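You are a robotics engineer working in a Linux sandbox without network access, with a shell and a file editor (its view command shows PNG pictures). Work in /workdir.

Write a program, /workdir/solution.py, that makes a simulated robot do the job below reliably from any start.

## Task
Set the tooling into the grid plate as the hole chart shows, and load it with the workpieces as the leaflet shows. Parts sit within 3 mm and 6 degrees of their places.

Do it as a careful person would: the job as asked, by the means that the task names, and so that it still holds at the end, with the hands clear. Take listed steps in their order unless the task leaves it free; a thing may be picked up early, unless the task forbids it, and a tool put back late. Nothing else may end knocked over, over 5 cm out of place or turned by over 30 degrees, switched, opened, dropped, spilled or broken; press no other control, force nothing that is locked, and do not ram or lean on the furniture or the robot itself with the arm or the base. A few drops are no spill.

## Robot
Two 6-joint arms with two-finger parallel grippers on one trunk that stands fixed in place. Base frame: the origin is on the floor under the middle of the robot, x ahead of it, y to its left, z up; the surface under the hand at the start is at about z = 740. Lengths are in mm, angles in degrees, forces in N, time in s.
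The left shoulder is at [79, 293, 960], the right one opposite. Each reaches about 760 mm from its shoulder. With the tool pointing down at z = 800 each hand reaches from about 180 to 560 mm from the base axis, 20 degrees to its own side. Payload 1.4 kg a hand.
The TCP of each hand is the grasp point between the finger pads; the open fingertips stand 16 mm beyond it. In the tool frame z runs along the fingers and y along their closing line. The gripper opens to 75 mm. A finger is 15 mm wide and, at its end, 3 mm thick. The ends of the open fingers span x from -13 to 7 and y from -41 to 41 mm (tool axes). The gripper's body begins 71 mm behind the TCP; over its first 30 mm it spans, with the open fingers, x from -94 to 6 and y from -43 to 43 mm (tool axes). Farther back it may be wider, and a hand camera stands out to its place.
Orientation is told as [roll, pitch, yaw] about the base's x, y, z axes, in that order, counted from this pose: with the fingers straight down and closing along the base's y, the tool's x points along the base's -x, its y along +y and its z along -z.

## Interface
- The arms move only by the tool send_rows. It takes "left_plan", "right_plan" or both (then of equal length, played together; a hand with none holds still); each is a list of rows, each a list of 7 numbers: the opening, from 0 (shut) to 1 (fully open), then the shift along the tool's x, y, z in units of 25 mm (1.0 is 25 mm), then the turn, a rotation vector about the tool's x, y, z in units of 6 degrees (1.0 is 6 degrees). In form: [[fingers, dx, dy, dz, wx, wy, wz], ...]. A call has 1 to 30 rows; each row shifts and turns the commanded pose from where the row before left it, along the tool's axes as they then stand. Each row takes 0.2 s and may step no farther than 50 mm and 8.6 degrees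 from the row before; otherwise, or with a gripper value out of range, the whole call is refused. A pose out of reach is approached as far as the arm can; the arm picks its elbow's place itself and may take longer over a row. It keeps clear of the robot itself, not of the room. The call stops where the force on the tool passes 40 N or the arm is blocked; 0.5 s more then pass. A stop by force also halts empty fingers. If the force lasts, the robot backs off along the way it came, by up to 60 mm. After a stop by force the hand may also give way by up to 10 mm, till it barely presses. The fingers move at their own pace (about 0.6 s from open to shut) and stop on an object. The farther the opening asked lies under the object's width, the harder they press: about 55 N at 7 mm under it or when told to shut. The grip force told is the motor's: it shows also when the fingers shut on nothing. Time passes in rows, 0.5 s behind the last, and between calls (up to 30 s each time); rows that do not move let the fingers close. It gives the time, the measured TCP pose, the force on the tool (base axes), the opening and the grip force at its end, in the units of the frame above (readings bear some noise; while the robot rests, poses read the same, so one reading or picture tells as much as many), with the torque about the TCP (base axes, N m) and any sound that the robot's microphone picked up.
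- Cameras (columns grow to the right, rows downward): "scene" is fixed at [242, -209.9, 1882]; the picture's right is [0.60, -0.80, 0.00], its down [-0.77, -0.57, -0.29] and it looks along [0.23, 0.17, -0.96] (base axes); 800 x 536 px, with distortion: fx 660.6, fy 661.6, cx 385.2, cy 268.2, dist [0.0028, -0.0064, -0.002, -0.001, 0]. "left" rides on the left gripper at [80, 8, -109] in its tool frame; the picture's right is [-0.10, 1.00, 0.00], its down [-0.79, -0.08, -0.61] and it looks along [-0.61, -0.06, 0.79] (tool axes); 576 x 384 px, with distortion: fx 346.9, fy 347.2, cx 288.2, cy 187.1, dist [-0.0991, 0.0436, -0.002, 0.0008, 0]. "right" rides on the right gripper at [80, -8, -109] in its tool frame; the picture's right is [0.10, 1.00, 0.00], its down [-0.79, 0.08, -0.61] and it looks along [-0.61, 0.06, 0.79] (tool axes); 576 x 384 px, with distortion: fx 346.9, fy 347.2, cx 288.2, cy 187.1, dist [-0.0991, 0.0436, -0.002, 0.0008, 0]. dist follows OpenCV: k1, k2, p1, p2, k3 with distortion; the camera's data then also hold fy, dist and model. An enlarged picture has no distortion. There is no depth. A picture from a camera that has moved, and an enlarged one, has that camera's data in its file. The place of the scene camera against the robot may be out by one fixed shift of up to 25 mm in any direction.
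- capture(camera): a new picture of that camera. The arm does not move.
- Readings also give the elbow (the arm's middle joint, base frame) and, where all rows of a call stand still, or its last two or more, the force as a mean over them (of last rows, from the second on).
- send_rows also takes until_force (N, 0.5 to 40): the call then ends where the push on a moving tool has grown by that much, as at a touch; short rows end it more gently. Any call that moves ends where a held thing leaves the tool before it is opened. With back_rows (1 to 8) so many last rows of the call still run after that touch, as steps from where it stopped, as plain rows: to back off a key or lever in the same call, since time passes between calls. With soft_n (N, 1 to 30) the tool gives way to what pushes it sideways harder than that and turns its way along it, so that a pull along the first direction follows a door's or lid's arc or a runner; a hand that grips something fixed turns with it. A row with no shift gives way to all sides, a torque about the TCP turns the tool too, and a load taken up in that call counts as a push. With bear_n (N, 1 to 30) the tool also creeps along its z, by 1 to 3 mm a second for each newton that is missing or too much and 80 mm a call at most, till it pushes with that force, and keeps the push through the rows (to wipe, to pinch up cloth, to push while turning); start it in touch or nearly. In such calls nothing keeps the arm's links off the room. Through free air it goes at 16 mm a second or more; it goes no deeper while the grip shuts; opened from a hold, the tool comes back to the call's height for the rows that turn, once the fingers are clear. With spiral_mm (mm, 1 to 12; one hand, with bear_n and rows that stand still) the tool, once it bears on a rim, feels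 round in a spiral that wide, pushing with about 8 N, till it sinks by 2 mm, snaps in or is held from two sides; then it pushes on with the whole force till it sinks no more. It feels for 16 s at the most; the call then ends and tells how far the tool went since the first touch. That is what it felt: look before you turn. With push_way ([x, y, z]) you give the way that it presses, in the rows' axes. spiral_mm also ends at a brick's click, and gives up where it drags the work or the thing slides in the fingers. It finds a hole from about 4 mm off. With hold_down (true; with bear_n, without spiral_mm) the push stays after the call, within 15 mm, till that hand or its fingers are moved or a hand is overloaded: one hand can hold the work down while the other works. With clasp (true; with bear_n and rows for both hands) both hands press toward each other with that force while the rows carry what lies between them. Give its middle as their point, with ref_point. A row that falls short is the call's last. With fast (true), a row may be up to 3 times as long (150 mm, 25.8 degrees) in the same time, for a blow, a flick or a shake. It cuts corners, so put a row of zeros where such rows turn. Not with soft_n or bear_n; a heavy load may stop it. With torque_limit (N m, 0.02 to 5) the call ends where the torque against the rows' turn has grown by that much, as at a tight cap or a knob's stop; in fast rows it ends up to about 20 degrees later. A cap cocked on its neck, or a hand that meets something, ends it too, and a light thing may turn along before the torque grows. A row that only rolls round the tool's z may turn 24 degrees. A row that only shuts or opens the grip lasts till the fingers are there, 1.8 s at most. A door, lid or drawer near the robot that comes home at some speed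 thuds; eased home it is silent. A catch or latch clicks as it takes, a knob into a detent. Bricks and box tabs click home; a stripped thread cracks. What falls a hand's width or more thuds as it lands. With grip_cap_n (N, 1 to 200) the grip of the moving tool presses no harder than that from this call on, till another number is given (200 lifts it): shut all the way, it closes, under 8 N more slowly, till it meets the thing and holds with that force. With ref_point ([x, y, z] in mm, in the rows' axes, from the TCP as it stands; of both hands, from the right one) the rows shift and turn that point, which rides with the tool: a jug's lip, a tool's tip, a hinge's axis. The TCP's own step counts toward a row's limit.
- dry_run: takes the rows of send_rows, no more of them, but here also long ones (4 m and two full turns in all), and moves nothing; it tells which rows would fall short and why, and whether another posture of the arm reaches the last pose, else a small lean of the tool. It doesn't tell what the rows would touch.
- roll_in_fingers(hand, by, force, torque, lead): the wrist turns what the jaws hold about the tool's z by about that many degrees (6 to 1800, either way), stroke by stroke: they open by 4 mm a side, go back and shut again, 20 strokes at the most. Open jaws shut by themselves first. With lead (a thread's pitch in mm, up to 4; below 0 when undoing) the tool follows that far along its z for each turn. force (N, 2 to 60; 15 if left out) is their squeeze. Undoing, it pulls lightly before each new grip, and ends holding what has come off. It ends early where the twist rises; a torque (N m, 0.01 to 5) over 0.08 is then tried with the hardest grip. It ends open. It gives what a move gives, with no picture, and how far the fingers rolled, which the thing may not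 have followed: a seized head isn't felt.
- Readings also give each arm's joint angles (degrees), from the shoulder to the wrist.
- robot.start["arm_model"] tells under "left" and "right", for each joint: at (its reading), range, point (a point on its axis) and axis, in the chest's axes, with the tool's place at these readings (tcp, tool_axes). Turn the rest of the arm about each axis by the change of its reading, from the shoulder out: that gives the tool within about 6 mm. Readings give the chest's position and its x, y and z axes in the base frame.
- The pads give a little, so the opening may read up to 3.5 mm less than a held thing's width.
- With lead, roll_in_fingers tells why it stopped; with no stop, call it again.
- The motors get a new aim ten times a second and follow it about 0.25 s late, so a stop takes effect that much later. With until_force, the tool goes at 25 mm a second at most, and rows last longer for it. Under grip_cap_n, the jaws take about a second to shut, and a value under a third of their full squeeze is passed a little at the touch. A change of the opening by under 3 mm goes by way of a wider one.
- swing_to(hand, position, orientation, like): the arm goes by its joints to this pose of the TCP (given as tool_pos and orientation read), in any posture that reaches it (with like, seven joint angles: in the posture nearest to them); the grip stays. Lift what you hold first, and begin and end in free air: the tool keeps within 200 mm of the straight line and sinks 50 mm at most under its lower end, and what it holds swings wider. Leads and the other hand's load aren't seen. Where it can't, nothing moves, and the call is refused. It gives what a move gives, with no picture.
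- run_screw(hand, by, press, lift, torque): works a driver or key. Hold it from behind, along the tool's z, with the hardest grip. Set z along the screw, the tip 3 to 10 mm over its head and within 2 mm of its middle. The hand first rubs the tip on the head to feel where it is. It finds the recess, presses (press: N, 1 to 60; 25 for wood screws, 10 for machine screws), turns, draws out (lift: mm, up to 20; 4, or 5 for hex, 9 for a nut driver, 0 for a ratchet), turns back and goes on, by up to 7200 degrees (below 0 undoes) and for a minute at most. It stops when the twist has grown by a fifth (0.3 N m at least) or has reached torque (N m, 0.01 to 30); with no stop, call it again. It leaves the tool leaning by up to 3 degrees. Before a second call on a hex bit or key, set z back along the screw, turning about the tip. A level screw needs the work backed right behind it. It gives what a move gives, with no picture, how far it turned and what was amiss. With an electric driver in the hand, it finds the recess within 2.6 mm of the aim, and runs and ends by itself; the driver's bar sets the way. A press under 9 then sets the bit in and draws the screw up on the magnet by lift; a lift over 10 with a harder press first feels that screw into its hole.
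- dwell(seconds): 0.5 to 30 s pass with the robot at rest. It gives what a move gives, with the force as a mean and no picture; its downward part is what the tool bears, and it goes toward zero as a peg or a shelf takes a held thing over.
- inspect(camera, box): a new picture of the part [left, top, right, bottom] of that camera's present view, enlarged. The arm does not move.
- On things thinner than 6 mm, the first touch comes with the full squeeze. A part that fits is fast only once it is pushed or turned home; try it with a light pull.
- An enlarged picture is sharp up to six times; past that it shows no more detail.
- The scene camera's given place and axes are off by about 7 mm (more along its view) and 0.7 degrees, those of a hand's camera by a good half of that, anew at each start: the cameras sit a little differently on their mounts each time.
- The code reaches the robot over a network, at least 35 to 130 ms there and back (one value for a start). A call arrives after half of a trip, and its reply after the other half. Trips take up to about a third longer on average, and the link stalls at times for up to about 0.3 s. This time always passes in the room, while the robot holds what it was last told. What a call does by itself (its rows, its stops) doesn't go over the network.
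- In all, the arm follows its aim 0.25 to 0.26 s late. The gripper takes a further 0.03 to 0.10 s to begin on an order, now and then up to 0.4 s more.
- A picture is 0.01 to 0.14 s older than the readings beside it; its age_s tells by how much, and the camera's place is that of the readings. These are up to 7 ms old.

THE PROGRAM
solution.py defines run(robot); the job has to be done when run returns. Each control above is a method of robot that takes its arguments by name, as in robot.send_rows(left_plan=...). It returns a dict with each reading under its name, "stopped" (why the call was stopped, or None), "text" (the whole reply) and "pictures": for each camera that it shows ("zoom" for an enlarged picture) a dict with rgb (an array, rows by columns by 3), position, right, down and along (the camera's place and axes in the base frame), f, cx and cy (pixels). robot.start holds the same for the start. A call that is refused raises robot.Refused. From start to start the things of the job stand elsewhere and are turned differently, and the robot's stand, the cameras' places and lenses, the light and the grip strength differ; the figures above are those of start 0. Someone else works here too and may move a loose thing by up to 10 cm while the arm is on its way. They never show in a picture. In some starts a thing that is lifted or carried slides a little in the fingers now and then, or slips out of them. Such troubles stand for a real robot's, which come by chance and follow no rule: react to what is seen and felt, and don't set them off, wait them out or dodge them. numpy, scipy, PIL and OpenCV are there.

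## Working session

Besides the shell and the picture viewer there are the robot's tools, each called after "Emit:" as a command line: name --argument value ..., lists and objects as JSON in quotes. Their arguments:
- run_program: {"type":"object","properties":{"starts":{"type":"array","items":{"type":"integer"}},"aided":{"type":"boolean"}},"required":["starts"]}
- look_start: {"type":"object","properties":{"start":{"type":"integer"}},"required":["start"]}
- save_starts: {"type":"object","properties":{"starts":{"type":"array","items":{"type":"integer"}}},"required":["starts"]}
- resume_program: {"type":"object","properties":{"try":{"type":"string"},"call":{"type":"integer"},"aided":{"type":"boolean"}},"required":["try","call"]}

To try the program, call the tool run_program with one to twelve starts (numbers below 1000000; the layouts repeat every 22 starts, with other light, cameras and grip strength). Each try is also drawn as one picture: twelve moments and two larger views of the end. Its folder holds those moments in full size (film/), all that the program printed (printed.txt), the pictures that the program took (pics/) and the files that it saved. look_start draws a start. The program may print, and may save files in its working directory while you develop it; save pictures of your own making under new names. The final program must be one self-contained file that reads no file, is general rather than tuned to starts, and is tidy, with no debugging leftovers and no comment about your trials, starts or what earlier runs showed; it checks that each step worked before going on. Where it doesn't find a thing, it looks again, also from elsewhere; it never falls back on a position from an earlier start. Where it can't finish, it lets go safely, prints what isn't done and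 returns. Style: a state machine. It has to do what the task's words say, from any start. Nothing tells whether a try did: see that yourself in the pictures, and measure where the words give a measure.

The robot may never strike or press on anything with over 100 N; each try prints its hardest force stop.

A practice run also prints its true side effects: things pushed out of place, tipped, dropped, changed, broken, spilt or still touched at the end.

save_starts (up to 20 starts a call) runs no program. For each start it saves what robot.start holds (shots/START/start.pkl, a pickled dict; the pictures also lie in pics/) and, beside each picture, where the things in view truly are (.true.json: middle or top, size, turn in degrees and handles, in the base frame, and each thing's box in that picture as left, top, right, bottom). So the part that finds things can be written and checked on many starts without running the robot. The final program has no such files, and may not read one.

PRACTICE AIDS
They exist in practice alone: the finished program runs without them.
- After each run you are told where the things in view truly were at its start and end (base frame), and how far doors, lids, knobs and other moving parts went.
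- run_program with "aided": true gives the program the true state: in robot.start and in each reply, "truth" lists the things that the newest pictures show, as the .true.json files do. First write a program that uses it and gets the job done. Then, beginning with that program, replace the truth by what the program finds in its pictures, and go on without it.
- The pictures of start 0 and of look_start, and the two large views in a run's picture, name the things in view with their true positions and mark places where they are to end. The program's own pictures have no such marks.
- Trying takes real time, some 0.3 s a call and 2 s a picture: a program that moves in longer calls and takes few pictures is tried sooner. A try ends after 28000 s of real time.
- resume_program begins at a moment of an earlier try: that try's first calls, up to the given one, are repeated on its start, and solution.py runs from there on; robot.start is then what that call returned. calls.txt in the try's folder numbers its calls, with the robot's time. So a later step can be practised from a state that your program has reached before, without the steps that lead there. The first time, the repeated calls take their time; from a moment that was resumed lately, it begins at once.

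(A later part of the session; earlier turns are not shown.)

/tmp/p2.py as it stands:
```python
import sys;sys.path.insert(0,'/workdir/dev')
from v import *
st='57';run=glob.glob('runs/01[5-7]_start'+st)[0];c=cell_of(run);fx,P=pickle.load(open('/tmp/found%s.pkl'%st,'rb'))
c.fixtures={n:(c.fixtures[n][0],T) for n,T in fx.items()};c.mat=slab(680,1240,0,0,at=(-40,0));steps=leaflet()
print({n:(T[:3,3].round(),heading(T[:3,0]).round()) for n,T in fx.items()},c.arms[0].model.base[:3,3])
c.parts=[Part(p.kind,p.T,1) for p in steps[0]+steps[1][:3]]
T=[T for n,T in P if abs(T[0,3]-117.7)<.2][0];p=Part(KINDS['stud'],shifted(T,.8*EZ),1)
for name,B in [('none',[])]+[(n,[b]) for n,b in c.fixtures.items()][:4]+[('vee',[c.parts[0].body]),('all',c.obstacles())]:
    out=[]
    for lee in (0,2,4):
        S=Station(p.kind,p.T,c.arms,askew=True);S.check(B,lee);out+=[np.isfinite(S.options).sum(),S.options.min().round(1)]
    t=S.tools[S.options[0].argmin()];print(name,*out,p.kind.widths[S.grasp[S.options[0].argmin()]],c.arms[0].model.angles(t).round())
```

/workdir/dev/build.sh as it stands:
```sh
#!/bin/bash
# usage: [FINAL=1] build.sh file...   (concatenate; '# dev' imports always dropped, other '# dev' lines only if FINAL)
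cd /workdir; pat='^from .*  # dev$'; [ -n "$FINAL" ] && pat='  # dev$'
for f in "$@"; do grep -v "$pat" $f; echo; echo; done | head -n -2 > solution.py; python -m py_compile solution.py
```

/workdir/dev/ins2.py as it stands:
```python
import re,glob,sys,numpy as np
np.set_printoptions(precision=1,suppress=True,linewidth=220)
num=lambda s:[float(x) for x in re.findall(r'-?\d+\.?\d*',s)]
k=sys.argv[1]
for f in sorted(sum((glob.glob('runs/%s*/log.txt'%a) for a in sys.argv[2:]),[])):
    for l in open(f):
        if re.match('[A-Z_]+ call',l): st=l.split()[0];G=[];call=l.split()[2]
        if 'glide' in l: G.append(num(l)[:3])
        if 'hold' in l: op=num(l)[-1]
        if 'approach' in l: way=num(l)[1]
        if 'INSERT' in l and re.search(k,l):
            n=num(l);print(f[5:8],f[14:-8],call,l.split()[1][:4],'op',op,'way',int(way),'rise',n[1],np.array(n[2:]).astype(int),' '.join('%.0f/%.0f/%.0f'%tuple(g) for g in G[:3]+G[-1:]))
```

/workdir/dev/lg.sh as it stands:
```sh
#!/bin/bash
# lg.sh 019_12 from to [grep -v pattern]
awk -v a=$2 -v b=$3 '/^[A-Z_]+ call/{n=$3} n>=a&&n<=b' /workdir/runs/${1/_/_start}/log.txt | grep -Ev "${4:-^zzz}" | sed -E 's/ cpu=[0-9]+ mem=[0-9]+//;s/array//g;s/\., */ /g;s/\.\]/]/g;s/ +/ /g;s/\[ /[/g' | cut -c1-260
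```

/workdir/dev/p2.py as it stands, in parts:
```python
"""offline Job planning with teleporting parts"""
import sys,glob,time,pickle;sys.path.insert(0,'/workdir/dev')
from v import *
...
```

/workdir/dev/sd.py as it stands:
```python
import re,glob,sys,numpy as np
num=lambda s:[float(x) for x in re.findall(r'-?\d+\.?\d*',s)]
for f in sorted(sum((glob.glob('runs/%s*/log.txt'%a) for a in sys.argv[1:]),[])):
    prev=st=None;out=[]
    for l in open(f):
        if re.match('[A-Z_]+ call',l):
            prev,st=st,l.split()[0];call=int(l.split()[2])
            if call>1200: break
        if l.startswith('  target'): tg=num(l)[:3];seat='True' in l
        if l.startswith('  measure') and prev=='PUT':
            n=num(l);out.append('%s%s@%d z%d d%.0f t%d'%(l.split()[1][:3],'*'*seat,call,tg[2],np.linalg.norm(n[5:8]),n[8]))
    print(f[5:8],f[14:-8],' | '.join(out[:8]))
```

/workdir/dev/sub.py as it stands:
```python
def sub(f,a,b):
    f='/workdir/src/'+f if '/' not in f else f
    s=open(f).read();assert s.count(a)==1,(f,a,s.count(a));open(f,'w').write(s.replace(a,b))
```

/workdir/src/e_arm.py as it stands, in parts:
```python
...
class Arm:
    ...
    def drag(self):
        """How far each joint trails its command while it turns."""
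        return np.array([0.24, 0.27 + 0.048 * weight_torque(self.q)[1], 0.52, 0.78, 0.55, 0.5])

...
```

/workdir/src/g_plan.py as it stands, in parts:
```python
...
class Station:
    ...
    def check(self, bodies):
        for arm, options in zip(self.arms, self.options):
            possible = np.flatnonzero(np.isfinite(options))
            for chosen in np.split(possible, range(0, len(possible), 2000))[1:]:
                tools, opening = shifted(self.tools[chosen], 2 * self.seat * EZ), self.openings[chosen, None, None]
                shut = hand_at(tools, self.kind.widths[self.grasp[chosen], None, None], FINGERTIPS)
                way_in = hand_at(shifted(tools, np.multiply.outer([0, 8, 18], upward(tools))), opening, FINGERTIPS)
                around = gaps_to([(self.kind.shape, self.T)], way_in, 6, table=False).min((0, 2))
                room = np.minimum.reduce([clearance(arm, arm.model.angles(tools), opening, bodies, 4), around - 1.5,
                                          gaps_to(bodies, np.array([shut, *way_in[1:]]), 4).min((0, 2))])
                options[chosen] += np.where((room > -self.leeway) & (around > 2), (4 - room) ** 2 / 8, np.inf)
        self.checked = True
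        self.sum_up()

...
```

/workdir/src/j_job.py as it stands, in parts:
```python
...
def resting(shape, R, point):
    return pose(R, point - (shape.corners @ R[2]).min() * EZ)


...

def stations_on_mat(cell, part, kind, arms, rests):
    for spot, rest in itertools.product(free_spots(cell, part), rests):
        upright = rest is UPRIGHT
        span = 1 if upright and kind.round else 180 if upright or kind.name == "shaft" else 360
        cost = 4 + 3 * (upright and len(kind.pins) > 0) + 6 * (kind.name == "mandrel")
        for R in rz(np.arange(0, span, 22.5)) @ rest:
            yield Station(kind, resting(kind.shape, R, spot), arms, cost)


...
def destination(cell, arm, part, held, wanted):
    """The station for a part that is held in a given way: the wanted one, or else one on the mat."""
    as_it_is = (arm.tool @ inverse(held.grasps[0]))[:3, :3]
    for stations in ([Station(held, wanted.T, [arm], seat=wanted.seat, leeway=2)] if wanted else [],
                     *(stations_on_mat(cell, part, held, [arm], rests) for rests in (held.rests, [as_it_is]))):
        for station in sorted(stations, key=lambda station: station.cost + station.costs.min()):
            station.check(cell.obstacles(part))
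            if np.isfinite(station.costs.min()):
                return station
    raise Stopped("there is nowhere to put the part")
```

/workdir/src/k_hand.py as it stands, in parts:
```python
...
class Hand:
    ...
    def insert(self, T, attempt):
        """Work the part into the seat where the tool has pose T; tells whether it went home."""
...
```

```bash
cd /workdir && cat > /tmp/ed.py <<'E'
import sys;sys.path.insert(0,'/workdir/dev')
from sub import sub
sub('g_plan.py','''                options[chosen] += np.where((room > -self.leeway) & (around > 2), (4 - room) ** 2 / 8, np.inf)
''','''                free = (room > -self.leeway) & (around > min(2, 6 - self.leeway))
                options[chosen] += np.where(free, (4 - room) ** 2 / 8, np.inf)
''')
sub('j_job.py','def stations_on_mat(cell, part, kind, arms, rests):','def stations_on_mat(cell, part, kind, arms, rests, leeway=0.0):')
sub('j_job.py','resting(kind.shape, R, spot), arms, cost)','resting(kind.shape, R, spot), arms, cost, leeway=leeway)')
sub('j_job.py','''                     *(stations_on_mat(cell, part, held, [arm], rests) for rests in (held.rests, [as_it_is]))):''',
'''                     stations_on_mat(cell, part, held, [arm], held.rests, 2),
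                     stations_on_mat(cell, part, held, [arm], [as_it_is], 8)):''')
sub('j_job.py','''span = 1 if upright and kind.round else 180 if upright or kind.name == "shaft" else 360''',
'''span = 1 if upright and kind.round else 180 if upright or kind.name == "shaft" else 360''')
E
python /tmp/ed.py; OMP_NUM_THREADS=1 python dev/p2.py -47 53 2>&1 | sed -E 's/\. +/ /g;s/\.\]/]/g;s/ +/ /g' | cut -c1-170; dev/lg.sh 021_97 181 232 'sight|align' | cut -c1-150
```

```text
 anyhow vee block [146 120 18] [0 0 1] 13.014967713893963 True [-21 82 -47 -90 -8 -54]
53 L9 102s !r7>m !l*L13>m l1 r0 r0 r0 l0 l4>m l1 r1 l2 r0 r0 r1 r1 r1 r0 r0 r2
 knob nest [-74 146 12] tilt 33 cost 7.0 q [ 34 49 3 -91 17 -46] q3 40 gcost 2.0 op 38 -> [-220 -440 12]
 vee block [146 120 18] tilt 0 cost 13.0 q [-21 82 -47 -90 -8 -54] q3 25 gcost 3.3 op 33 -> [-200 -60 18]
CHOOSE call 181 t=268 stud at A3
EXAMINE call 181 t=268 vee block at A5-A7
 measure vee block 0.79/0.24 [148.9 121.86 19.34] [1.4 1.58 4.08] tilt 0 2
PLAN call 187 t=285 vee block at A5-A7
 plan 27.4 [('left', 'anyhow 0 0 0', ([-22 81 -47 -88 -3 -54]), None)] [inf inf inf 27.35]
PICK call 187 t=285 vee block at A5-A7
 settle [1.46 -1.4 3.42] load 0.0 +0.2
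 glide [2.01 -2.91 3.32] [-0. -0.33 -0.37] [-4. 2.3 1.4]
 glide [1.18 -0.27 3.39] [-0.1 -0.43 -0.12] [1.7 -1.3 -0.2]
 opening 31.5 of 33
 glide [-2.22 -0.19 0.61] [0.33 0.44 -0.08] [6.2 -2.4 -5.1]
CARRY call 200 t=316 vee block at A5-A7
 hold 0.72 (first 0.62) [1.45 -1.29 0.75 0.68 0.29 0.23] opening 31.5
 target [-205. -55. 18] False 5.2
PUT call 203 t=322 vee block at A5-A7
 hold 0.73 (first 0.72) [-0.25 -0.02 0.27 0.14 -0.15 -0.07] opening 31.5
 settle [-0.61 -2.01 0.81] load 2.8 +0.6
 glide [-0.04 1.84 1.75] [0.21 -0.08 0.1 ] [-1.5 1.1 -0.5]
 glide [-2.05 0.06 -2.69] [0.59 0.34 -0.03] [1.4 -0.3 -1.4]
 glide [-0.54 0.66 -2.36] [0.24 0.02 -0.06] [1.7 0. -2.1]
EXAMINE call 210 t=333 vee block at A5-A7
 measure vee block 0.76/0.38 [-203.84 -53.24 15.71] [1.16 1.76 -2.29] tilt 0 2
PLAN call 214 t=340 vee block at A5-A7
 plan 2.3 [('left', ([50 100 30]), ([-42 50 8 -96 -37 -31]), ([-32 64 -23 -85 26 23]))] [2.29]
PICK call 214 t=340 vee block at A5-A7
 settle [1.2 -0.3 2.46] load 0.0 +0.3
 glide [-0.26 0.08 -0.16] [-0.02 -0.18 0.06] [0.3 0.1 2.2]
 opening 19.8 of 20
 glide [1.54 -0.49 6.01] [-0.4 -0.46 -0.05] [2.2 -1.2 -3.8]
CARRY call 222 t=354 vee block at A5-A7
 hold 0.70 (first 0.67) [2.85 -1.12 0.44 0.34 4.19 0.01] opening 19.8
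 target [50. 100. 30] True 0.9
PUT call 225 t=359 vee block at A5-A7
 hold 0.76 (first 0.76) [1.04 0.09 0.55 -0.19 2.2 -0.06] opening 19.8
 approach cost -1.6 way -1, reverse 5.7
 settle [-0.08 -0.31 -2.95] load 2.8 +0.3
 glide [-4.15 -0.36 -2.96] [0.63 0.96 0.04] [-4.1 2.7 0.6]
 glide [-4.33 -1.28 -10.03] [0.5 1.21 -0.07] [-6. 4.5 -0.2]
 glide [-2.32 -2.18 -8.12] [-0.28 0.28 -0.39] [7.4 -2.3 -3.3]
 glide [-1.98 -3. -2.03] [0.16 0.7 -0.86] [1.5 -0.8 4.2]
 INSERT vee block 0 rise -1.7 [-33. 62. -15. -98. 28. 20] True
 glide [-1.3 -0.16 -5.12] [0.16 0.26 0. ] [0.6 -0.3 -1. ]
```

```bash
cd /workdir && cat dev/gl.py | head -20; python dev/gl.py 021 | cut -c1-200; python dev/gl.py 020 | cut -c1-200; python dev/ins2.py '.' 021 | tail -12 | cut -c1-200; grep -h 'INSERT.*False' runs/021*/log.txt | cut -c1-100;  python dev/sd.py 021 | cut -c1-160 | head -24
```

```text
import re,glob,sys,numpy as np
np.set_printoptions(precision=1,suppress=True,linewidth=200)
num=lambda s:[float(x) for x in re.findall(r'-?\d+\.?\d*',s)]
R=[]
for f in sum((glob.glob('runs/%s*/log.txt'%a) for a in sys.argv[1:]),[]):
    st=None
    for l in open(f):
        if re.match('[A-Z_]+ call',l):
            st=l.split()[0];G=[];name=' '.join(l.split()[6:8]);call=l.split()[2]
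            if int(call)>1200: break
        if l.startswith('  plan'): q=num(l)[4:10];cost=num(l)[0]
        if st=='PICK' and 'glide' in l: G.append(num(l)[:3])
        if st=='PICK' and 'opening' in l: R.append((q,G[0],G[-1],len(G),name,f[5:-8],call,num(l)))
q=np.array([r[0] for r in R]);g0=np.array([r[1] for r in R]);g1=np.array([r[2] for r in R]);n=np.array([r[3] for r in R])
for a,b in((-90,-40),(-40,-25),(-25,0),(0,30),(30,90)):
    m=(q[:,2]>=a)&(q[:,2]<b)
    if m.any(): print(a,b,m.sum(),'first',g0[m].mean(0),g0[m].std(0),'last',g1[m].mean(0),g1[m].std(0),n[m].mean().round(1))
for r in R:
    if np.linalg.norm(r[1])>5.5 or np.linalg.norm(r[2])>3.2: print(*[np.array(x) for x in r[:3]],*r[3:])
-90 -40 12 first [ 1.9 -0.3  1.9] [2.2 1.4 2.3] last [0.5 0.3 1.2] [1.9 0.6 5.8] 2.4
-40 -25 24 first [0.  0.1 0.4] [2.1 0.9 2.6] last [0.2 0.1 0.7] [1.4 0.8 1.7] 1.9
-25 0 52 first [0.4 0.2 0.9] [1.1 0.7 1.5] last [0.3 0.2 0.7] [0.8 0.6 1. ] 1.3
0 30 40 first [0.2 0.1 0.5] [0.9 0.7 1.1] last [0.2 0.1 0.5] [0.8 0.7 1. ] 1.1
30 90 33 first [-0.1  0.2  1. ] [0.8 0.5 1.2] last [-0.1  0.2  1.1] [0.8 0.5 1.1] 1.0
[  4.  68. -30. -83.   6.   0.] [-3.6 -0.6 -5. ] [ 0.5 -0.6 -1.2] 2 stud at 021_start104 469 [11.5, 13.0]
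[  36.   27.   45. -111.   -2.   -5.] [-1.6  0.2  3.4] [-1.6  0.2  3.4] 1 black ring 021_start104 648 [34.9, 36.0]
[  0.  70. -46. -42.  11.  89.] [4.3 0.8 2.4] [2.1 0.9 2.4] 3 shaft at 021_start92 446 [23.2, 24.0]
[ -12.   68.  -37.  -47.   -2. -109.] [2.1 2.8 2.7] [1.4 2.1 2.6] 4 stud at 021_start101 165 [11.5, 13.0]
[ 16.  83. -61. -76.  10.   0.] [ 3.8 -0.2  1.9] [-1.2  0.8 -4.8] 4 mandrel at 021_start102 355 [0.0, 20.0]
[-53.  70. -34. -88.  23.  18.] [ 2.  -1.5  2.7] [ 2.  -1.5  2.7] 1 shaft at 021_start102 447 [23.0, 24.0]
[  28.   33.   40. -115.   -6.  -15.] [ 0.9 -0.8  3.1] [ 0.9 -0.8  3.1] 1 black ring 021_start102 508 [35.0, 36.0]
[  17.   33.   40. -111.  -18.  -28.] [-0.3  1.   3.1] [-0.3  1.   3.1] 1 black ring 021_start102 550 [35.0, 36.0]
[ 18.  81. -60. -70.   3.  -2.] [4.9 0.3 4.6] [ 0.9  0.3 -1.7] 4 stud at 021_start96 158 [11.1, 13.0]
[-27.  78. -50. -84.  -3. -45.] [ 1.6 -3.   3.6] [1.8 0.5 3.1] 2 stud at 021_start96 193 [0.0, 19.0]
[ 61.  60. -23. -68.  34.  39.] [5.2 0.6 5.7] [-1.7  0.5 -0.7] 2 vee block 021_start96 344 [19.8, 20.0]
[  2.  65. -26. -93.   0.  -3.] [-4.5  0.5 -4.7] [-1.4  0.4 -1.4] 3 stud at 021_start96 443 [11.7, 13.0]
[-15.  62. -29. -40. -12. 103.] [ 1.3 -0.1  3.2] [ 1.3 -0.1  3.2] 1 knob nest 021_start96 552 [37.4, 38.0]
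[ 10.  59. -20. -49.  -2.  82.] [1.7 0.9 4.4] [1.3 0.9 4.3] 4 stud at 021_start97 156 [11.4, 13.0]
[-22.  81. -47. -88.  -3. -54.] [ 2.  -2.9  3.3] [ 1.2 -0.3  3.4] 2 vee block 021_start97 187 [31.5, 33.0]
[  3.  58.   0. -16.   3.  -0.] [ 2.2 -0.4  2.6] [ 2.2 -0.4  2.6] 1 stud at 021_start97 382 [11.4, 13.0]
[ 34.  49.   4. -92.  17. -45.] [-0.  -1.6  4.3] [ 0.  -1.2  4. ] 3 knob nest 021_start97 520 [37.2, 38.0]
[-16.  81. -61. -66.   3.   3.] [-0.3 -0.2 -4.2] [ 4.9 -0.3 16.2] 4 orange knob 021_start97 802 [0.0, 24.0]
[-20.  79. -54. -72.  21.  20.] [3.4 1.  2.6] [ -2.7   0.9 -10. ] 4 orange knob 021_start97 861 [22.8, 24.0]
[  5.  67. -32. -67.  -0. -92.] [-1.3  0.   4. ] [2.1 0.  4. ] 2 shaft at 021_start106 444 [23.1, 24.0]
[ 23.  78. -53. -77.  -5.  -7.] [ 4.7 -1.1  4.1] [ 0.9 -0.3  1.5] 2 stud at 021_start103 306 [11.5, 13.0]
[ -5.  70. -38. -65.  11. 107.] [ 4.  -0.4  5.7] [ 2.9 -0.4  4.5] 4 shaft at 021_start103 338 [23.0, 24.0]
-90 -40 18 first [1.1 0.2 4. ] [2.1 2.2 4.9] last [ 0.4 -0.9  0.7] [1.7 0.9 3.4] 2.7
-40 -25 20 first [-0.9  0.2  0.7] [1.4 1.5 1.6] last [-0.2 -0.5  0.5] [1.  0.8 1.3] 2.0
-25 0 67 first [-1.5  0.  -0.5] [1.4 0.6 1.4] last [-0.8 -0.2 -0.1] [1.2 0.6 1. ] 1.7
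0 30 33 first [-1.9 -0.2 -0.8] [1.2 0.9 1. ] last [-0.4 -0.3 -0.1] [1.7 0.8 1. ] 2.1
30 90 30 first [-3.   0.2 -1.9] [1.2 0.6 0.8] last [-1.4 -0.2 -0.9] [1.8 0.4 1.2] 2.6
[  6.  60. -19. -35. -48. -96.] [-2.1  0.2 -1.1] [-4.5 -0.5 -2.5] 3 vee block 020_start69 222 [65.8, 66.0]
[ 44.  51.  -8. -75.  -1.   5.] [-3.2 -0.2 -1.9] [-3.6 -0.5 -2.4] 3 stud at 020_start69 284 [11.5, 13.0]
[ 50.  54. -11. -81.   1.   8.] [-4.5  0.6 -4.5] [-5.1 -0.4 -4.5] 3 stud at 020_start69 350 [11.5, 13.0]
[  29.   28.   40. -105.    1.    8.] [-3.1  0.8 -2.1] [-4.1 -0.7 -2.4] 3 mandrel at 020_start69 412 [28.6, 30.0]
[ 46.  35.  23. -61.   9. -93.] [-3.2 -0.2 -2.3] [-4.   0.2 -3.6] 3 mandrel at 020_start69 468 [28.3, 30.0]
[ -9.  70. -41. -40. -50. -70.] [-0.6  0.5  2.5] [ 3.3 -0.4  2.4] 3 nameplate at 020_start69 581 [38.6, 40.0]
[-34.  40.  12. -49.   1.   0.] [-2.5  0.1 -1.6] [-6.8 -0.5 -2. ] 3 stud at 020_start72 260 [11.6, 13.0]
[ 22.  74. -49. -59.   2.  30.] [ 1.6  6.9 18.3] [ 1.4 -2.2  4.5] 3 brass ring 020_start72 616 [6.0, 36.0]
[ -13.   29.   59. -133.   18.   14.] [-5.7 -0.5 -2.1] [-1.2 -0.5  0.9] 2 blue knob 020_start72 774 [22.6, 24.0]
[   7.   28.   53. -127.  -10.   -9.] [-3.7  0.4 -3.1] [-2.5  0.6 -3.5] 3 vee block 020_start66 160 [19.7, 20.0]
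[-27.  72. -41. -75.  20.  18.] [ 0.3 -0.5  1.6] [-1.8 -1.  -3.8] 3 vee block 020_start66 188 [65.8, 66.0]
[-24.  82. -62. -63.   4.   4.] [4.8 0.2 6.5] [2.5 0.2 5.4] 3 vee block 020_start66 238 [65.3, 66.0]
[   1.   25.   71. -145.    1.   -1.] [-5.3 -0.5 -1.9] [-2.9 -0.7 -0.2] 3 blue knob 020_start66 735 [22.6, 24.0]
[   2.   21.   70. -135.   -5.   -6.] [-5.4  0.9 -3.8] [-0.6 -0.3 -1.3] 3 mandrel at 020_start77 403 [28.2, 30.0]
[  6.  54. -11. -80.  -5.  -6.] [-5.6 -0.  -4.8] [ 0.2 -0.1  0.5] 2 brass ring 020_start77 609 [34.9, 36.0]
[  31.   27.   64. -139.   11.    9.] [-2.6 -0.3 -1.4] [-3.7 -0.4 -1.2] 3 green knob 020_start77 709 [22.4, 24.0]
[-43.  24.  48. -65.  44. 101.] [-3.2 -0.1 -1.8] [-4.2 -0.4 -3.3] 3 vee block 020_start73 156 [19.7, 20.0]
[-13.  73. -42. -62.  -1. -97.] [0.4 0.1 2.6] [1.5 0.1 2.9] 3 stud at 020_start79 388 [0.0, 13.0]
[  -6.   43.   18. -104.   43.   39.] [-3.1 -0.5 -1.9] [-2.9 -0.6 -1.4] 3 vee block 020_start74 157 [19.8, 20.0]
[-17.  14.  58. -71.   5. -82.] [-4.3  0.1 -2. ] [-4.1 -0.9 -1.9] 3 mandrel at 020_start74 527 [28.1, 30.0]
[   8.   15.   63. -112.    6.    2.] [-4.  -0.4 -3.4] [-4.3 -0.6 -3.4] 3 stud at 020_start83 228 [11.8, 13.0]
[-12.  74. -43. -77.   4.  -1.] [2.9 0.5 4.8] [-3.  -1.6 -4.3] 3 mandrel at 020_start83 423 [28.5, 30.0]
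[-24.  21.  49. -56. -31. -60.] [-4.3  1.2 -0.8] [-3.7 -0.6 -1.6] 3 mandrel at 020_start83 666 [18.5, 20.0]
[ 10.  83. -55. -70.  -1.  89.] [ 2.7 -0.   6.2] [ 2.2 -0.7  4.8] 3 shaft at 020_start83 733 [15.2, 16.0]
[-17.  82. -53. -80. -22. -53.] [ 4.7 -3.2 13.3] [2.1 0.4 5.7] 3 vee block 020_start75 208 [0.0, 20.0]
[  41.   23.   47. -110.    3.    1.] [-2.3  1.  -2.9] [-3.2 -0.1 -2. ] 3 stud at 020_start75 268 [11.8, 13.0]
[-16.  69. -30. -93.  10.  35.] [0.5 3.8 0.7] [ 1.5 -2.5  2.1] 3 orange knob 020_start75 811 [0.0, 24.0]
[-18.  74. -44. -80.  13.  27.] [4.5 2.7 6.6] [ 1.7 -2.8  1.8] 3 orange knob 020_start75 855 [0.0, 24.0]
[-23.  77. -51. -73.  23.  21.] [-2.7  0.  -2.7] [-1.9 -0.3 -7.3] 3 orange knob 020_start75 871 [22.4, 24.0]
021 97 356 stud op 11.4 way 1 rise 0.2 [-30  54 -13 -72   1   1] -1/0/0 -0/0/-4 -3/0/-4 -2/0/0
021 97 394 stud op 11.4 way -1 rise -0.9 [ -38   54   -2 -102    6    6] -1/-0/-0 -5/-0/-6 -3/-0/-8 -2/-1/-1
021 97 433 mand op 28.3 way 1 rise -1.9 [ 13  55 -16 -78  -8 -14] -2/0/-1 1/-0/-5 -2/0/-5 -2/0/-2
021 97 466 mand op 28.2 way 1 rise -1.0 [-39  56 -10 -89  -4  -3] -1/-0/-0 1/0/-4 -2/0/-7 -1/-0/-1
021 97 500 mand op 28.2 way 1 rise -1.3 [ 18  54 -13 -80   7   7] -1/1/-1 2/1/-5 -1/1/-7 -1/0/-1
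021 97 534 knob op 37.2 way 1 rise -0.9 [ 12  54 -21 -39  19  76] 0/0/-0 2/0/-5 -1/-1/-7 1/-1/-1
021 97 600 name op 38.7 way 1 rise -1.0 [ 22  59 -26 -56  40  60] -1/0/-7 0/0/-7 1/0/-4 0/0/-1
021 97 639 blac op 34.8 way 1 rise -1.8 [ 11  58 -26 -66   3   2] -2/-0/-7 0/-0/-12 -2/-1/-7 0/-1/-2
021 97 665 bras op 34.3 way 1 rise -1.8 [ 20  57 -25 -66  -2  -6] -2/0/-3 0/-0/-10 -1/-0/-7 0/-1/-2
021 97 691 gree op 22.8 way 1 rise -1.7 [ 29  53 -19 -40  -4 106] -4/1/-5 2/1/-5 -2/1/-4 -1/0/-2
021 97 732 blue op 22.4 way 1 rise -0.7 [  15   33   29 -112   12    9] -3/-0/-5 1/-0/-3 -1/-0/-2 0/-1/-1
021 97 898 oran op 22.6 way 1 rise -1.1 [ 19  52 -17 -37   2 100] 0/-0/-1 2/0/-5 -2/0/-5 0/-0/-1
021 101 stu@186 z7 d2 t90 | stu@372 z7 d2 t90
021 102 
021 103 stu*@330 z28 d1 t0 | sha@363 z12 d4 t90
021 104 vee@208 z18 d1 t0 | ora@796 z13 d2 t89
021 106 sha@464 z12 d4 t90
021 90 vee@263 z18 d2 t0
021 92 
021 96 stu*@184 z28 d0 t0 | sha@282 z12 d8 t90 | vee@340 z18 d5 t0 | kno@570 z12 d2 t0
021 97 stu@177 z7 d3 t90 | vee@210 z18 d3 t0 | man*@484 z29 d1 t0 | ora@883 z10 d2 t1
```

```bash
cd /workdir && python - <<'E'
import sys;sys.path.insert(0,'/workdir/dev')
from sub import sub
sub('e_arm.py','np.array([0.24, 0.27 +','np.array([0.15, 0.27 +')
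E
dev/build.sh src/*.py dev/rec.py && mkdir -p bak/src024 && cp src/*.py bak/src024/
```

```text
(no output)
```

Emit:
run_program --starts '[118,119,124,125,126,127,129,130,131]' --aided true

```text
start 118: the program ran to its end; ended at 1813 s after 1294 calls; force stops 0; side effects: none; picture: runs/024_start118/film.png
truly, at the start (base frame, mm): vee block middle [578.0, 358.0, 758.0], turned 141.0 degrees; vee block middle [456.0, 145.0, 750.0], turned -53.0 degrees; stepped shaft middle [706.0, -190.0, 752.0], turned -85.0 degrees; support stud middle [721.0, 321.0, 756.0], turned -120.0 degrees; support stud middle [704.0, 1.0, 756.0], turned 107.0 degrees; support stud middle [715.0, -81.0, 756.0], turned 153.0 degrees; support stud middle [320.0, 147.0, 756.0], turned 145.0 degrees; blank nameplate middle [586.0, -434.0, 761.0], turned -89.0 degrees; ring mandrel middle [563.0, 272.0, 755.0], turned 132.0 degrees; brass bearing ring middle [425.0, -309.0, 747.0], turned 91.0 degrees; ring mandrel middle [407.0, -182.0, 757.0], turned 160.0 degrees; black bearing ring middle [508.0, -358.0, 759.0], turned -34.0 degrees; knob nest middle [555.0, 96.0, 759.0], turned -90.0 degrees; green knob middle [454.0, -241.0, 750.0], turned -106.0 degrees; blue knob middle [520.0, -555.0, 750.0], turned -96.0 degrees; orange knob middle [499.0, -439.0, 762.0], turned -75.0 degrees
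truly, at the end (base frame, mm): vee block middle [630.0, -30.0, 770.0], turned 90.0 degrees; vee block middle [630.0, -105.0, 770.0], turned -90.0 degrees; stepped shaft middle [630.0, -68.0, 785.0], turned 90.0 degrees; support stud middle [555.0, -105.0, 768.0], turned -156.0 degrees; support stud middle [672.0, 2.0, 747.0], turned -122.0 degrees; support stud middle [530.0, -30.0, 768.0], turned 160.0 degrees; support stud middle [555.0, -30.0, 768.0], turned 113.0 degrees; blank nameplate middle [586.0, -434.0, 761.0], turned -89.0 degrees; ring mandrel middle [605.0, -155.0, 769.0], turned 35.0 degrees; brass bearing ring middle [604.0, -155.0, 781.0], turned 133.0 degrees; ring mandrel middle [630.0, -230.0, 769.0], turned 158.0 degrees; black bearing ring middle [629.0, -230.0, 781.0], turned -36.0 degrees; knob nest middle [530.0, -193.0, 764.0], turned -90.0 degrees; green knob middle [530.0, -158.0, 779.0], turned 157.0 degrees; blue knob middle [529.0, -193.0, 779.0], turned -55.0 degrees; orange knob middle [530.0, -228.0, 779.0], turned -34.0 degrees
Not done: stud at D2, nameplate at A2-D3

start 119: the program ran to its end; ended at 1934 s after 1100 calls; force stops 0; side effects: none; picture: runs/024_start119/film.png
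truly, at the start (base frame, mm): vee block middle [373.0, 217.0, 758.0], turned -65.0 degrees; vee block middle [725.0, 40.0, 758.0], turned 29.0 degrees; stepped shaft middle [626.0, -520.0, 752.0], turned -172.0 degrees; support stud middle [498.0, 375.0, 756.0], turned -45.0 degrees; support stud middle [568.0, 345.0, 746.0], turned 179.0 degrees; support stud middle [454.0, 157.0, 756.0], turned -15.0 degrees; support stud middle [350.0, -51.0, 756.0], turned -31.0 degrees; blank nameplate middle [573.0, -422.0, 761.0], turned -85.0 degrees; ring mandrel middle [675.0, 384.0, 757.0], turned -48.0 degrees; brass bearing ring middle [536.0, -303.0, 759.0], turned -25.0 degrees; ring mandrel middle [468.0, -161.0, 757.0], turned -87.0 degrees; black bearing ring middle [487.0, -526.0, 747.0], turned -76.0 degrees; knob nest middle [505.0, 66.0, 752.0], turned 0.0 degrees; green knob middle [427.0, -238.0, 750.0], turned 80.0 degrees; blue knob middle [704.0, -338.0, 750.0], turned -109.0 degrees; orange knob middle [715.0, -472.0, 750.0], turned -10.0 degrees
truly, at the end (base frame, mm): vee block middle [630.0, -55.0, 770.0], turned -90.0 degrees; vee block middle [630.0, 20.0, 770.0], turned 90.0 degrees; stepped shaft middle [630.0, -19.0, 785.0], turned -90.0 degrees; support stud middle [530.0, 20.0, 768.0], turned -95.0 degrees; support stud middle [530.0, -55.0, 768.0], turned 95.0 degrees; support stud middle [555.0, -55.0, 768.0], turned -36.0 degrees; support stud middle [555.0, 20.0, 768.0], turned -35.0 degrees; blank nameplate middle [542.0, -19.0, 779.0], turned 90.0 degrees; ring mandrel middle [374.0, -309.0, 757.0], turned 170.0 degrees; brass bearing ring middle [536.0, -303.0, 759.0], turned -25.0 degrees; ring mandrel middle [630.0, -180.0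, 769.0], turned -70.0 degrees; black bearing ring middle [487.0, -526.0, 747.0], turned -76.0 degrees; knob nest middle [530.0, -143.0, 764.0], turned 90.0 degrees; green knob middle [529.0, -108.0, 779.0], turned -168.0 degrees; blue knob middle [530.0, -143.0, 779.0], turned -108.0 degrees; orange knob middle [530.0, -178.0, 779.0], turned 21.0 degrees
Not done: mandrel at F5, black ring at J6, brass ring at F5

start 124: the program ran to its end; ended at 1145 s after 750 calls; force stops 0; side effects: none; picture: runs/024_start124/film.png
truly, at the start (base frame, mm): vee block middle [572.0, 159.0, 758.0], turned 77.0 degrees; vee block middle [536.0, 467.0, 758.0], turned 41.0 degrees; stepped shaft middle [508.0, -187.0, 764.0], turned -24.0 degrees; support stud middle [383.0, 199.0, 756.0], turned -48.0 degrees; support stud middle [448.0, 251.0, 756.0], turned -32.0 degrees; support stud middle [431.0, 100.0, 756.0], turned -39.0 degrees; support stud middle [451.0, 146.0, 756.0], turned -96.0 degrees; blank nameplate middle [580.0, -292.0, 761.0], turned -90.0 degrees; ring mandrel middle [662.0, 453.0, 757.0], turned 133.0 degrees; brass bearing ring middle [633.0, -375.0, 755.0], turned 167.0 degrees; ring mandrel middle [731.0, -67.0, 757.0], turned -174.0 degrees; black bearing ring middle [438.0, -108.0, 747.0], turned -135.0 degrees; knob nest middle [378.0, 343.0, 752.0], turned -143.0 degrees; green knob middle [558.0, -386.0, 750.0], turned 173.0 degrees; blue knob middle [500.0, -291.0, 762.0], turned -40.0 degrees; orange knob middle [418.0, -305.0, 750.0], turned -110.0 degrees
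truly, at the end (base frame, mm): vee block middle [630.0, 120.0, 770.0], turned 90.0 degrees; vee block middle [630.0, 45.0, 770.0], turned 90.0 degrees; stepped shaft middle [630.0, 84.0, 785.0], turned -90.0 degrees; support stud middle [555.0, 45.0, 768.0], turned -66.0 degrees; support stud middle [530.0, 120.0, 768.0], turned -36.0 degrees; support stud middle [530.0, 45.0, 768.0], turned -34.0 degrees; support stud middle [555.0, 120.0, 768.0], turned -102.0 degrees; blank nameplate middle [543.0, 82.0, 779.0], turned -91.0 degrees; ring mandrel middle [630.0, -80.0, 769.0], turned 101.0 degrees; brass bearing ring middle [606.0, -5.0, 781.0], turned -121.0 degrees; ring mandrel middle [605.0, -5.0, 769.0], turned -173.0 degrees; black bearing ring middle [629.0, -81.0, 781.0], turned -159.0 degrees; knob nest middle [530.0, -42.0, 764.0], turned 90.0 degrees; green knob middle [530.0, -7.0, 779.0], turned -81.0 degrees; blue knob middle [530.0, -42.0, 779.0], turned -11.0 degrees; orange knob middle [529.0, -77.0, 779.0], turned -82.0 degrees
All parts are in place.

start 125: the program ran to its end; ended at 1144 s after 710 calls; force stops 0; side effects: none; picture: runs/024_start125/film.png
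truly, at the start (base frame, mm): vee block middle [368.0, 220.0, 758.0], turned -4.0 degrees; vee block middle [561.0, 374.0, 758.0], turned -68.0 degrees; stepped shaft middle [713.0, -363.0, 752.0], turned -74.0 degrees; support stud middle [709.0, -48.0, 756.0], turned -49.0 degrees; support stud middle [482.0, 383.0, 756.0], turned -60.0 degrees; support stud middle [305.0, 70.0, 756.0], turned -35.0 degrees; support stud middle [421.0, 138.0, 756.0], turned -80.0 degrees; blank nameplate middle [580.0, -388.0, 761.0], turned -89.0 degrees; ring mandrel middle [467.0, -122.0, 757.0], turned -38.0 degrees; brass bearing ring middle [412.0, -362.0, 747.0], turned -116.0 degrees; ring mandrel middle [636.0, 378.0, 757.0], turned 106.0 degrees; black bearing ring middle [482.0, -466.0, 755.0], turned -59.0 degrees; knob nest middle [445.0, 78.0, 755.0], turned -171.0 degrees; green knob middle [463.0, -261.0, 750.0], turned 75.0 degrees; blue knob middle [589.0, -252.0, 762.0], turned -143.0 degrees; orange knob middle [561.0, -512.0, 750.0], turned 59.0 degrees
truly, at the end (base frame, mm): vee block middle [630.0, -55.0, 770.0], turned -90.0 degrees; vee block middle [630.0, 20.0, 770.0], turned -90.0 degrees; stepped shaft middle [630.0, -19.0, 785.0], turned -90.0 degrees; support stud middle [530.0, -55.0, 768.0], turned -45.0 degrees; support stud middle [530.0, 20.0, 768.0], turned -100.0 degrees; support stud middle [555.0, 20.0, 768.0], turned -67.0 degrees; support stud middle [555.0, -55.0, 768.0], turned -108.0 degrees; blank nameplate middle [542.0, -19.0, 779.0], turned 90.0 degrees; ring mandrel middle [630.0, -180.0, 769.0], turned -21.0 degrees; brass bearing ring middle [604.0, -106.0, 781.0], turned -85.0 degrees; ring mandrel middle [605.0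, -105.0, 769.0], turned 77.0 degrees; black bearing ring middle [629.0, -180.0, 781.0], turned 86.0 degrees; knob nest middle [530.0, -142.0, 764.0], turned -90.0 degrees; green knob middle [530.0, -107.0, 779.0], turned -146.0 degrees; blue knob middle [530.0, -142.0, 779.0], turned -103.0 degrees; orange knob middle [529.0, -177.0, 779.0], turned 119.0 degrees
All parts are in place.

start 126: the program ran to its end; ended at 1448 s after 989 calls; force stops 0; side effects: none; picture: runs/024_start126/film.png
truly, at the start (base frame, mm): vee block middle [283.0, 387.0, 758.0], turned 114.0 degrees; vee block middle [294.0, 244.0, 758.0], turned 119.0 degrees; stepped shaft middle [504.0, -401.0, 752.0], turned 22.0 degrees; support stud middle [392.0, 276.0, 756.0], turned 173.0 degrees; support stud middle [699.0, 365.0, 756.0], turned -127.0 degrees; support stud middle [657.0, 319.0, 756.0], turned 178.0 degrees; support stud middle [673.0, 198.0, 756.0], turned 93.0 degrees; blank nameplate middle [560.0, -226.0, 761.0], turned -85.0 degrees; ring mandrel middle [583.0, 488.0, 757.0], turned 89.0 degrees; brass bearing ring middle [489.0, -70.0, 756.0], turned 40.0 degrees; ring mandrel middle [369.0, 202.0, 757.0], turned -169.0 degrees; black bearing ring middle [383.0, -74.0, 747.0], turned 116.0 degrees; knob nest middle [478.0, 558.0, 752.0], turned 162.0 degrees; green knob middle [377.0, 97.0, 750.0], turned 52.0 degrees; blue knob middle [456.0, -146.0, 762.0], turned -21.0 degrees; orange knob middle [679.0, -213.0, 752.0], turned -86.0 degrees
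truly, at the end (base frame, mm): vee block middle [580.0, 95.0, 770.0], turned 90.0 degrees; vee block middle [580.0, 170.0, 770.0], turned 90.0 degrees; stepped shaft middle [580.0, 131.0, 785.0], turned 90.0 degrees; support stud middle [505.0, 170.0, 768.0], turned -103.0 degrees; support stud middle [480.0, 95.0, 768.0], turned -163.0 degrees; support stud middle [505.0, 95.0, 768.0], turned 147.0 degrees; support stud middle [480.0, 170.0, 768.0], turned 91.0 degrees; blank nameplate middle [492.0, 131.0, 779.0], turned -90.0 degrees; ring mandrel middle [555.0, 45.0, 769.0], turned 44.0 degrees; brass bearing ring middle [555.0, 44.0, 781.0], turned -15.0 degrees; ring mandrel middle [580.0, -30.0, 769.0], turned 169.0 degrees; black bearing ring middle [579.0, -31.0, 781.0], turned 117.0 degrees; knob nest middle [480.0, 7.0, 764.0], turned 90.0 degrees; green knob middle [479.0, 43.0, 779.0], turned 123.0 degrees; blue knob middle [479.0, 7.0, 779.0], turned -57.0 degrees; orange knob middle [479.0, -28.0, 779.0], turned -163.0 degrees
All parts are in place.

start 127: the program ran to its end; ended at 1299 s after 802 calls; force stops 0; side effects: none; picture: runs/024_start127/film.png
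truly, at the start (base frame, mm): vee block middle [487.0, 61.0, 755.0], turned 95.0 degrees; vee block middle [700.0, 389.0, 758.0], turned 93.0 degrees; stepped shaft middle [748.0, -263.0, 752.0], turned -81.0 degrees; support stud middle [620.0, 57.0, 756.0], turned -34.0 degrees; support stud middle [341.0, 320.0, 756.0], turned -132.0 degrees; support stud middle [357.0, 359.0, 756.0], turned -168.0 degrees; blank nameplate middle [599.0, -399.0, 761.0], turned -83.0 degrees; ring mandrel middle [668.0, 341.0, 757.0], turned 3.0 degrees; brass bearing ring middle [461.0, -244.0, 747.0], turned 143.0 degrees; ring mandrel middle [711.0, 176.0, 757.0], turned 179.0 degrees; black bearing ring middle [491.0, -399.0, 756.0], turned 62.0 degrees; knob nest middle [418.0, 269.0, 752.0], turned -117.0 degrees; green knob middle [422.0, -128.0, 750.0], turned -124.0 degrees; blue knob middle [447.0, -319.0, 750.0], turned -80.0 degrees; orange knob middle [554.0, -411.0, 762.0], turned 98.0 degrees; tooling holder middle [580.0, 192.0, 748.0], turned -90.0 degrees
truly, at the end (base frame, mm): vee block middle [630.0, -55.0, 770.0], turned 90.0 degrees; vee block middle [630.0, 20.0, 770.0], turned 90.0 degrees; stepped shaft middle [630.0, -19.0, 785.0], turned -90.0 degrees; support stud middle [555.0, 20.0, 768.0], turned 130.0 degrees; support stud middle [530.0, -55.0, 768.0], turned -11.0 degrees; support stud middle [530.0, 20.0, 768.0], turned -155.0 degrees; support stud middle [555.0, -55.0, 768.0], turned 164.0 degrees; blank nameplate middle [542.0, -18.0, 779.0], turned 90.0 degrees; ring mandrel middle [630.0, -180.0, 769.0], turned -43.0 degrees; brass bearing ring middle [605.0, -106.0, 781.0], turned 146.0 degrees; ring mandrel middle [605.0, -105.0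, 769.0], turned 147.0 degrees; black bearing ring middle [630.0, -180.0, 781.0], turned 120.0 degrees; knob nest middle [530.0, -143.0, 764.0], turned -90.0 degrees; green knob middle [530.0, -108.0, 779.0], turned -126.0 degrees; blue knob middle [530.0, -142.0, 779.0], turned -58.0 degrees; orange knob middle [530.0, -178.0, 779.0], turned 130.0 degrees
All parts are in place.

start 129: the program ran to its end; ended at 1014 s after 676 calls; force stops 0; side effects: none; picture: runs/024_start129/film.png
truly, at the start (base frame, mm): vee block middle [334.0, 459.0, 758.0], turned 89.0 degrees; vee block middle [325.0, 349.0, 758.0], turned -49.0 degrees; stepped shaft middle [622.0, -154.0, 764.0], turned -129.0 degrees; support stud middle [380.0, 24.0, 756.0], turned 23.0 degrees; support stud middle [377.0, 276.0, 756.0], turned 16.0 degrees; support stud middle [656.0, 363.0, 756.0], turned -77.0 degrees; blank nameplate middle [530.0, -292.0, 761.0], turned -90.0 degrees; ring mandrel middle [477.0, 163.0, 755.0], turned -10.0 degrees; brass bearing ring middle [359.0, -211.0, 747.0], turned 40.0 degrees; ring mandrel middle [459.0, 450.0, 757.0], turned 2.0 degrees; black bearing ring middle [407.0, -379.0, 747.0], turned 55.0 degrees; knob nest middle [275.0, 206.0, 752.0], turned 169.0 degrees; green knob middle [431.0, -120.0, 750.0], turned -16.0 degrees; blue knob middle [509.0, -155.0, 762.0], turned -121.0 degrees; orange knob middle [596.0, -396.0, 750.0], turned -168.0 degrees; tooling holder middle [530.0, 292.0, 748.0], turned -90.0 degrees
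truly, at the end (base frame, mm): vee block middle [580.0, 45.0, 770.0], turned 90.0 degrees; vee block middle [580.0, 120.0, 770.0], turned -90.0 degrees; stepped shaft middle [580.0, 81.0, 785.0], turned -90.0 degrees; support stud middle [505.0, 45.0, 768.0], turned -26.0 degrees; support stud middle [480.0, 120.0, 768.0], turned 64.0 degrees; support stud middle [505.0, 120.0, 768.0], turned 106.0 degrees; support stud middle [480.0, 45.0, 768.0], turned -108.0 degrees; blank nameplate middle [491.0, 81.0, 779.0], turned -90.0 degrees; ring mandrel middle [580.0, -80.0, 769.0], turned 49.0 degrees; brass bearing ring middle [554.0, -6.0, 781.0], turned 54.0 degrees; ring mandrel middle [555.0, -5.0, 769.0], turned -46.0 degrees; black bearing ring middle [580.0, -80.0, 781.0], turned 102.0 degrees; knob nest middle [480.0, -43.0, 764.0], turned 90.0 degrees; green knob middle [480.0, -8.0, 779.0], turned -12.0 degrees; blue knob middle [479.0, -43.0, 779.0], turned -131.0 degrees; orange knob middle [479.0, -78.0, 779.0], turned -109.0 degrees
All parts are in place.

start 130: the program ran to its end; ended at 1097 s after 701 calls; force stops 0; side effects: none; picture: runs/024_start130/film.png
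truly, at the start (base frame, mm): vee block middle [333.0, 222.0, 758.0], turned -122.0 degrees; vee block middle [563.0, 639.0, 758.0], turned -102.0 degrees; stepped shaft middle [661.0, 52.0, 752.0], turned 92.0 degrees; support stud middle [650.0, 295.0, 756.0], turned -105.0 degrees; support stud middle [396.0, 411.0, 746.0], turned 88.0 degrees; support stud middle [353.0, 332.0, 756.0], turned -152.0 degrees; support stud middle [281.0, 420.0, 756.0], turned -32.0 degrees; blank nameplate middle [510.0, -161.0, 761.0], turned -87.0 degrees; ring mandrel middle [358.0, 552.0, 757.0], turned -180.0 degrees; brass bearing ring middle [561.0, -253.0, 747.0], turned -165.0 degrees; ring mandrel middle [482.0, 593.0, 757.0], turned 53.0 degrees; black bearing ring middle [405.0, 86.0, 747.0], turned 5.0 degrees; knob nest middle [482.0, 394.0, 759.0], turned -90.0 degrees; green knob middle [554.0, -67.0, 762.0], turned -28.0 degrees; blue knob middle [490.0, 9.0, 750.0], turned -32.0 degrees; orange knob middle [496.0, -272.0, 750.0], turned 163.0 degrees
truly, at the end (base frame, mm): vee block middle [580.0, 270.0, 770.0], turned -91.0 degrees; vee block middle [580.0, 195.0, 770.0], turned -91.0 degrees; stepped shaft middle [580.0, 234.0, 785.0], turned -90.0 degrees; support stud middle [480.0, 270.0, 768.0], turned -124.0 degrees; support stud middle [480.0, 195.0, 768.0], turned 57.0 degrees; support stud middle [505.0, 270.0, 768.0], turned -80.0 degrees; support stud middle [505.0, 195.0, 768.0], turned -22.0 degrees; blank nameplate middle [492.0, 233.0, 779.0], turned -89.0 degrees; ring mandrel middle [580.0, 70.0, 769.0], turned 113.0 degrees; brass bearing ring middle [555.0, 144.0, 781.0], turned 179.0 degrees; ring mandrel middle [555.0, 145.0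, 769.0], turned -13.0 degrees; black bearing ring middle [579.0, 70.0, 781.0], turned -9.0 degrees; knob nest middle [480.0, 108.0, 764.0], turned 90.0 degrees; green knob middle [480.0, 143.0, 779.0], turned -7.0 degrees; blue knob middle [480.0, 108.0, 779.0], turned -3.0 degrees; orange knob middle [481.0, 73.0, 779.0], turned -160.0 degrees
All parts are in place.

start 131: the program ran to its end; ended at 1072 s after 692 calls; force stops 0; side effects: none; picture: runs/024_start131/film.png
truly, at the start (base frame, mm): vee block middle [360.0, 268.0, 758.0], turned -52.0 degrees; vee block middle [286.0, 530.0, 758.0], turned -8.0 degrees; stepped shaft middle [353.0, 122.0, 752.0], turned 75.0 degrees; support stud middle [573.0, 624.0, 756.0], turned -77.0 degrees; support stud middle [412.0, 377.0, 746.0], turned 100.0 degrees; support stud middle [482.0, 609.0, 756.0], turned -27.0 degrees; support stud middle [667.0, 229.0, 756.0], turned 86.0 degrees; blank nameplate middle [504.0, -139.0, 761.0], turned -90.0 degrees; ring mandrel middle [615.0, 601.0, 757.0], turned 92.0 degrees; brass bearing ring middle [435.0, 22.0, 756.0], turned -11.0 degrees; ring mandrel middle [261.0, 296.0, 757.0], turned 88.0 degrees; black bearing ring middle [620.0, -159.0, 753.0], turned -65.0 degrees; knob nest middle [361.0, 513.0, 752.0], turned 101.0 degrees; green knob middle [498.0, -257.0, 750.0], turned -169.0 degrees; blue knob middle [653.0, 124.0, 750.0], turned -75.0 degrees; orange knob middle [494.0, 32.0, 750.0], turned 12.0 degrees
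truly, at the end (base frame, mm): vee block middle [580.0, 195.0, 770.0], turned -90.0 degrees; vee block middle [580.0, 270.0, 770.0], turned -90.0 degrees; stepped shaft middle [580.0, 233.0, 785.0], turned 90.0 degrees; support stud middle [505.0, 195.0, 768.0], turned -124.0 degrees; support stud middle [480.0, 195.0, 768.0], turned -32.0 degrees; support stud middle [505.0, 270.0, 768.0], turned -56.0 degrees; support stud middle [480.0, 270.0, 768.0], turned 100.0 degrees; blank nameplate middle [493.0, 233.0, 779.0], turned -89.0 degrees; ring mandrel middle [555.0, 145.0, 769.0], turned 46.0 degrees; brass bearing ring middle [554.0, 144.0, 781.0], turned -44.0 degrees; ring mandrel middle [580.0, 70.0, 769.0], turned 134.0 degrees; black bearing ring middle [580.0, 70.0, 781.0], turned -21.0 degrees; knob nest middle [480.0, 108.0, 764.0], turned -90.0 degrees; green knob middle [480.0, 143.0, 779.0], turned -128.0 degrees; blue knob middle [480.0, 108.0, 779.0], turned -128.0 degrees; orange knob middle [479.0, 73.0, 779.0], turned 49.0 degrees
All parts are in place.
```

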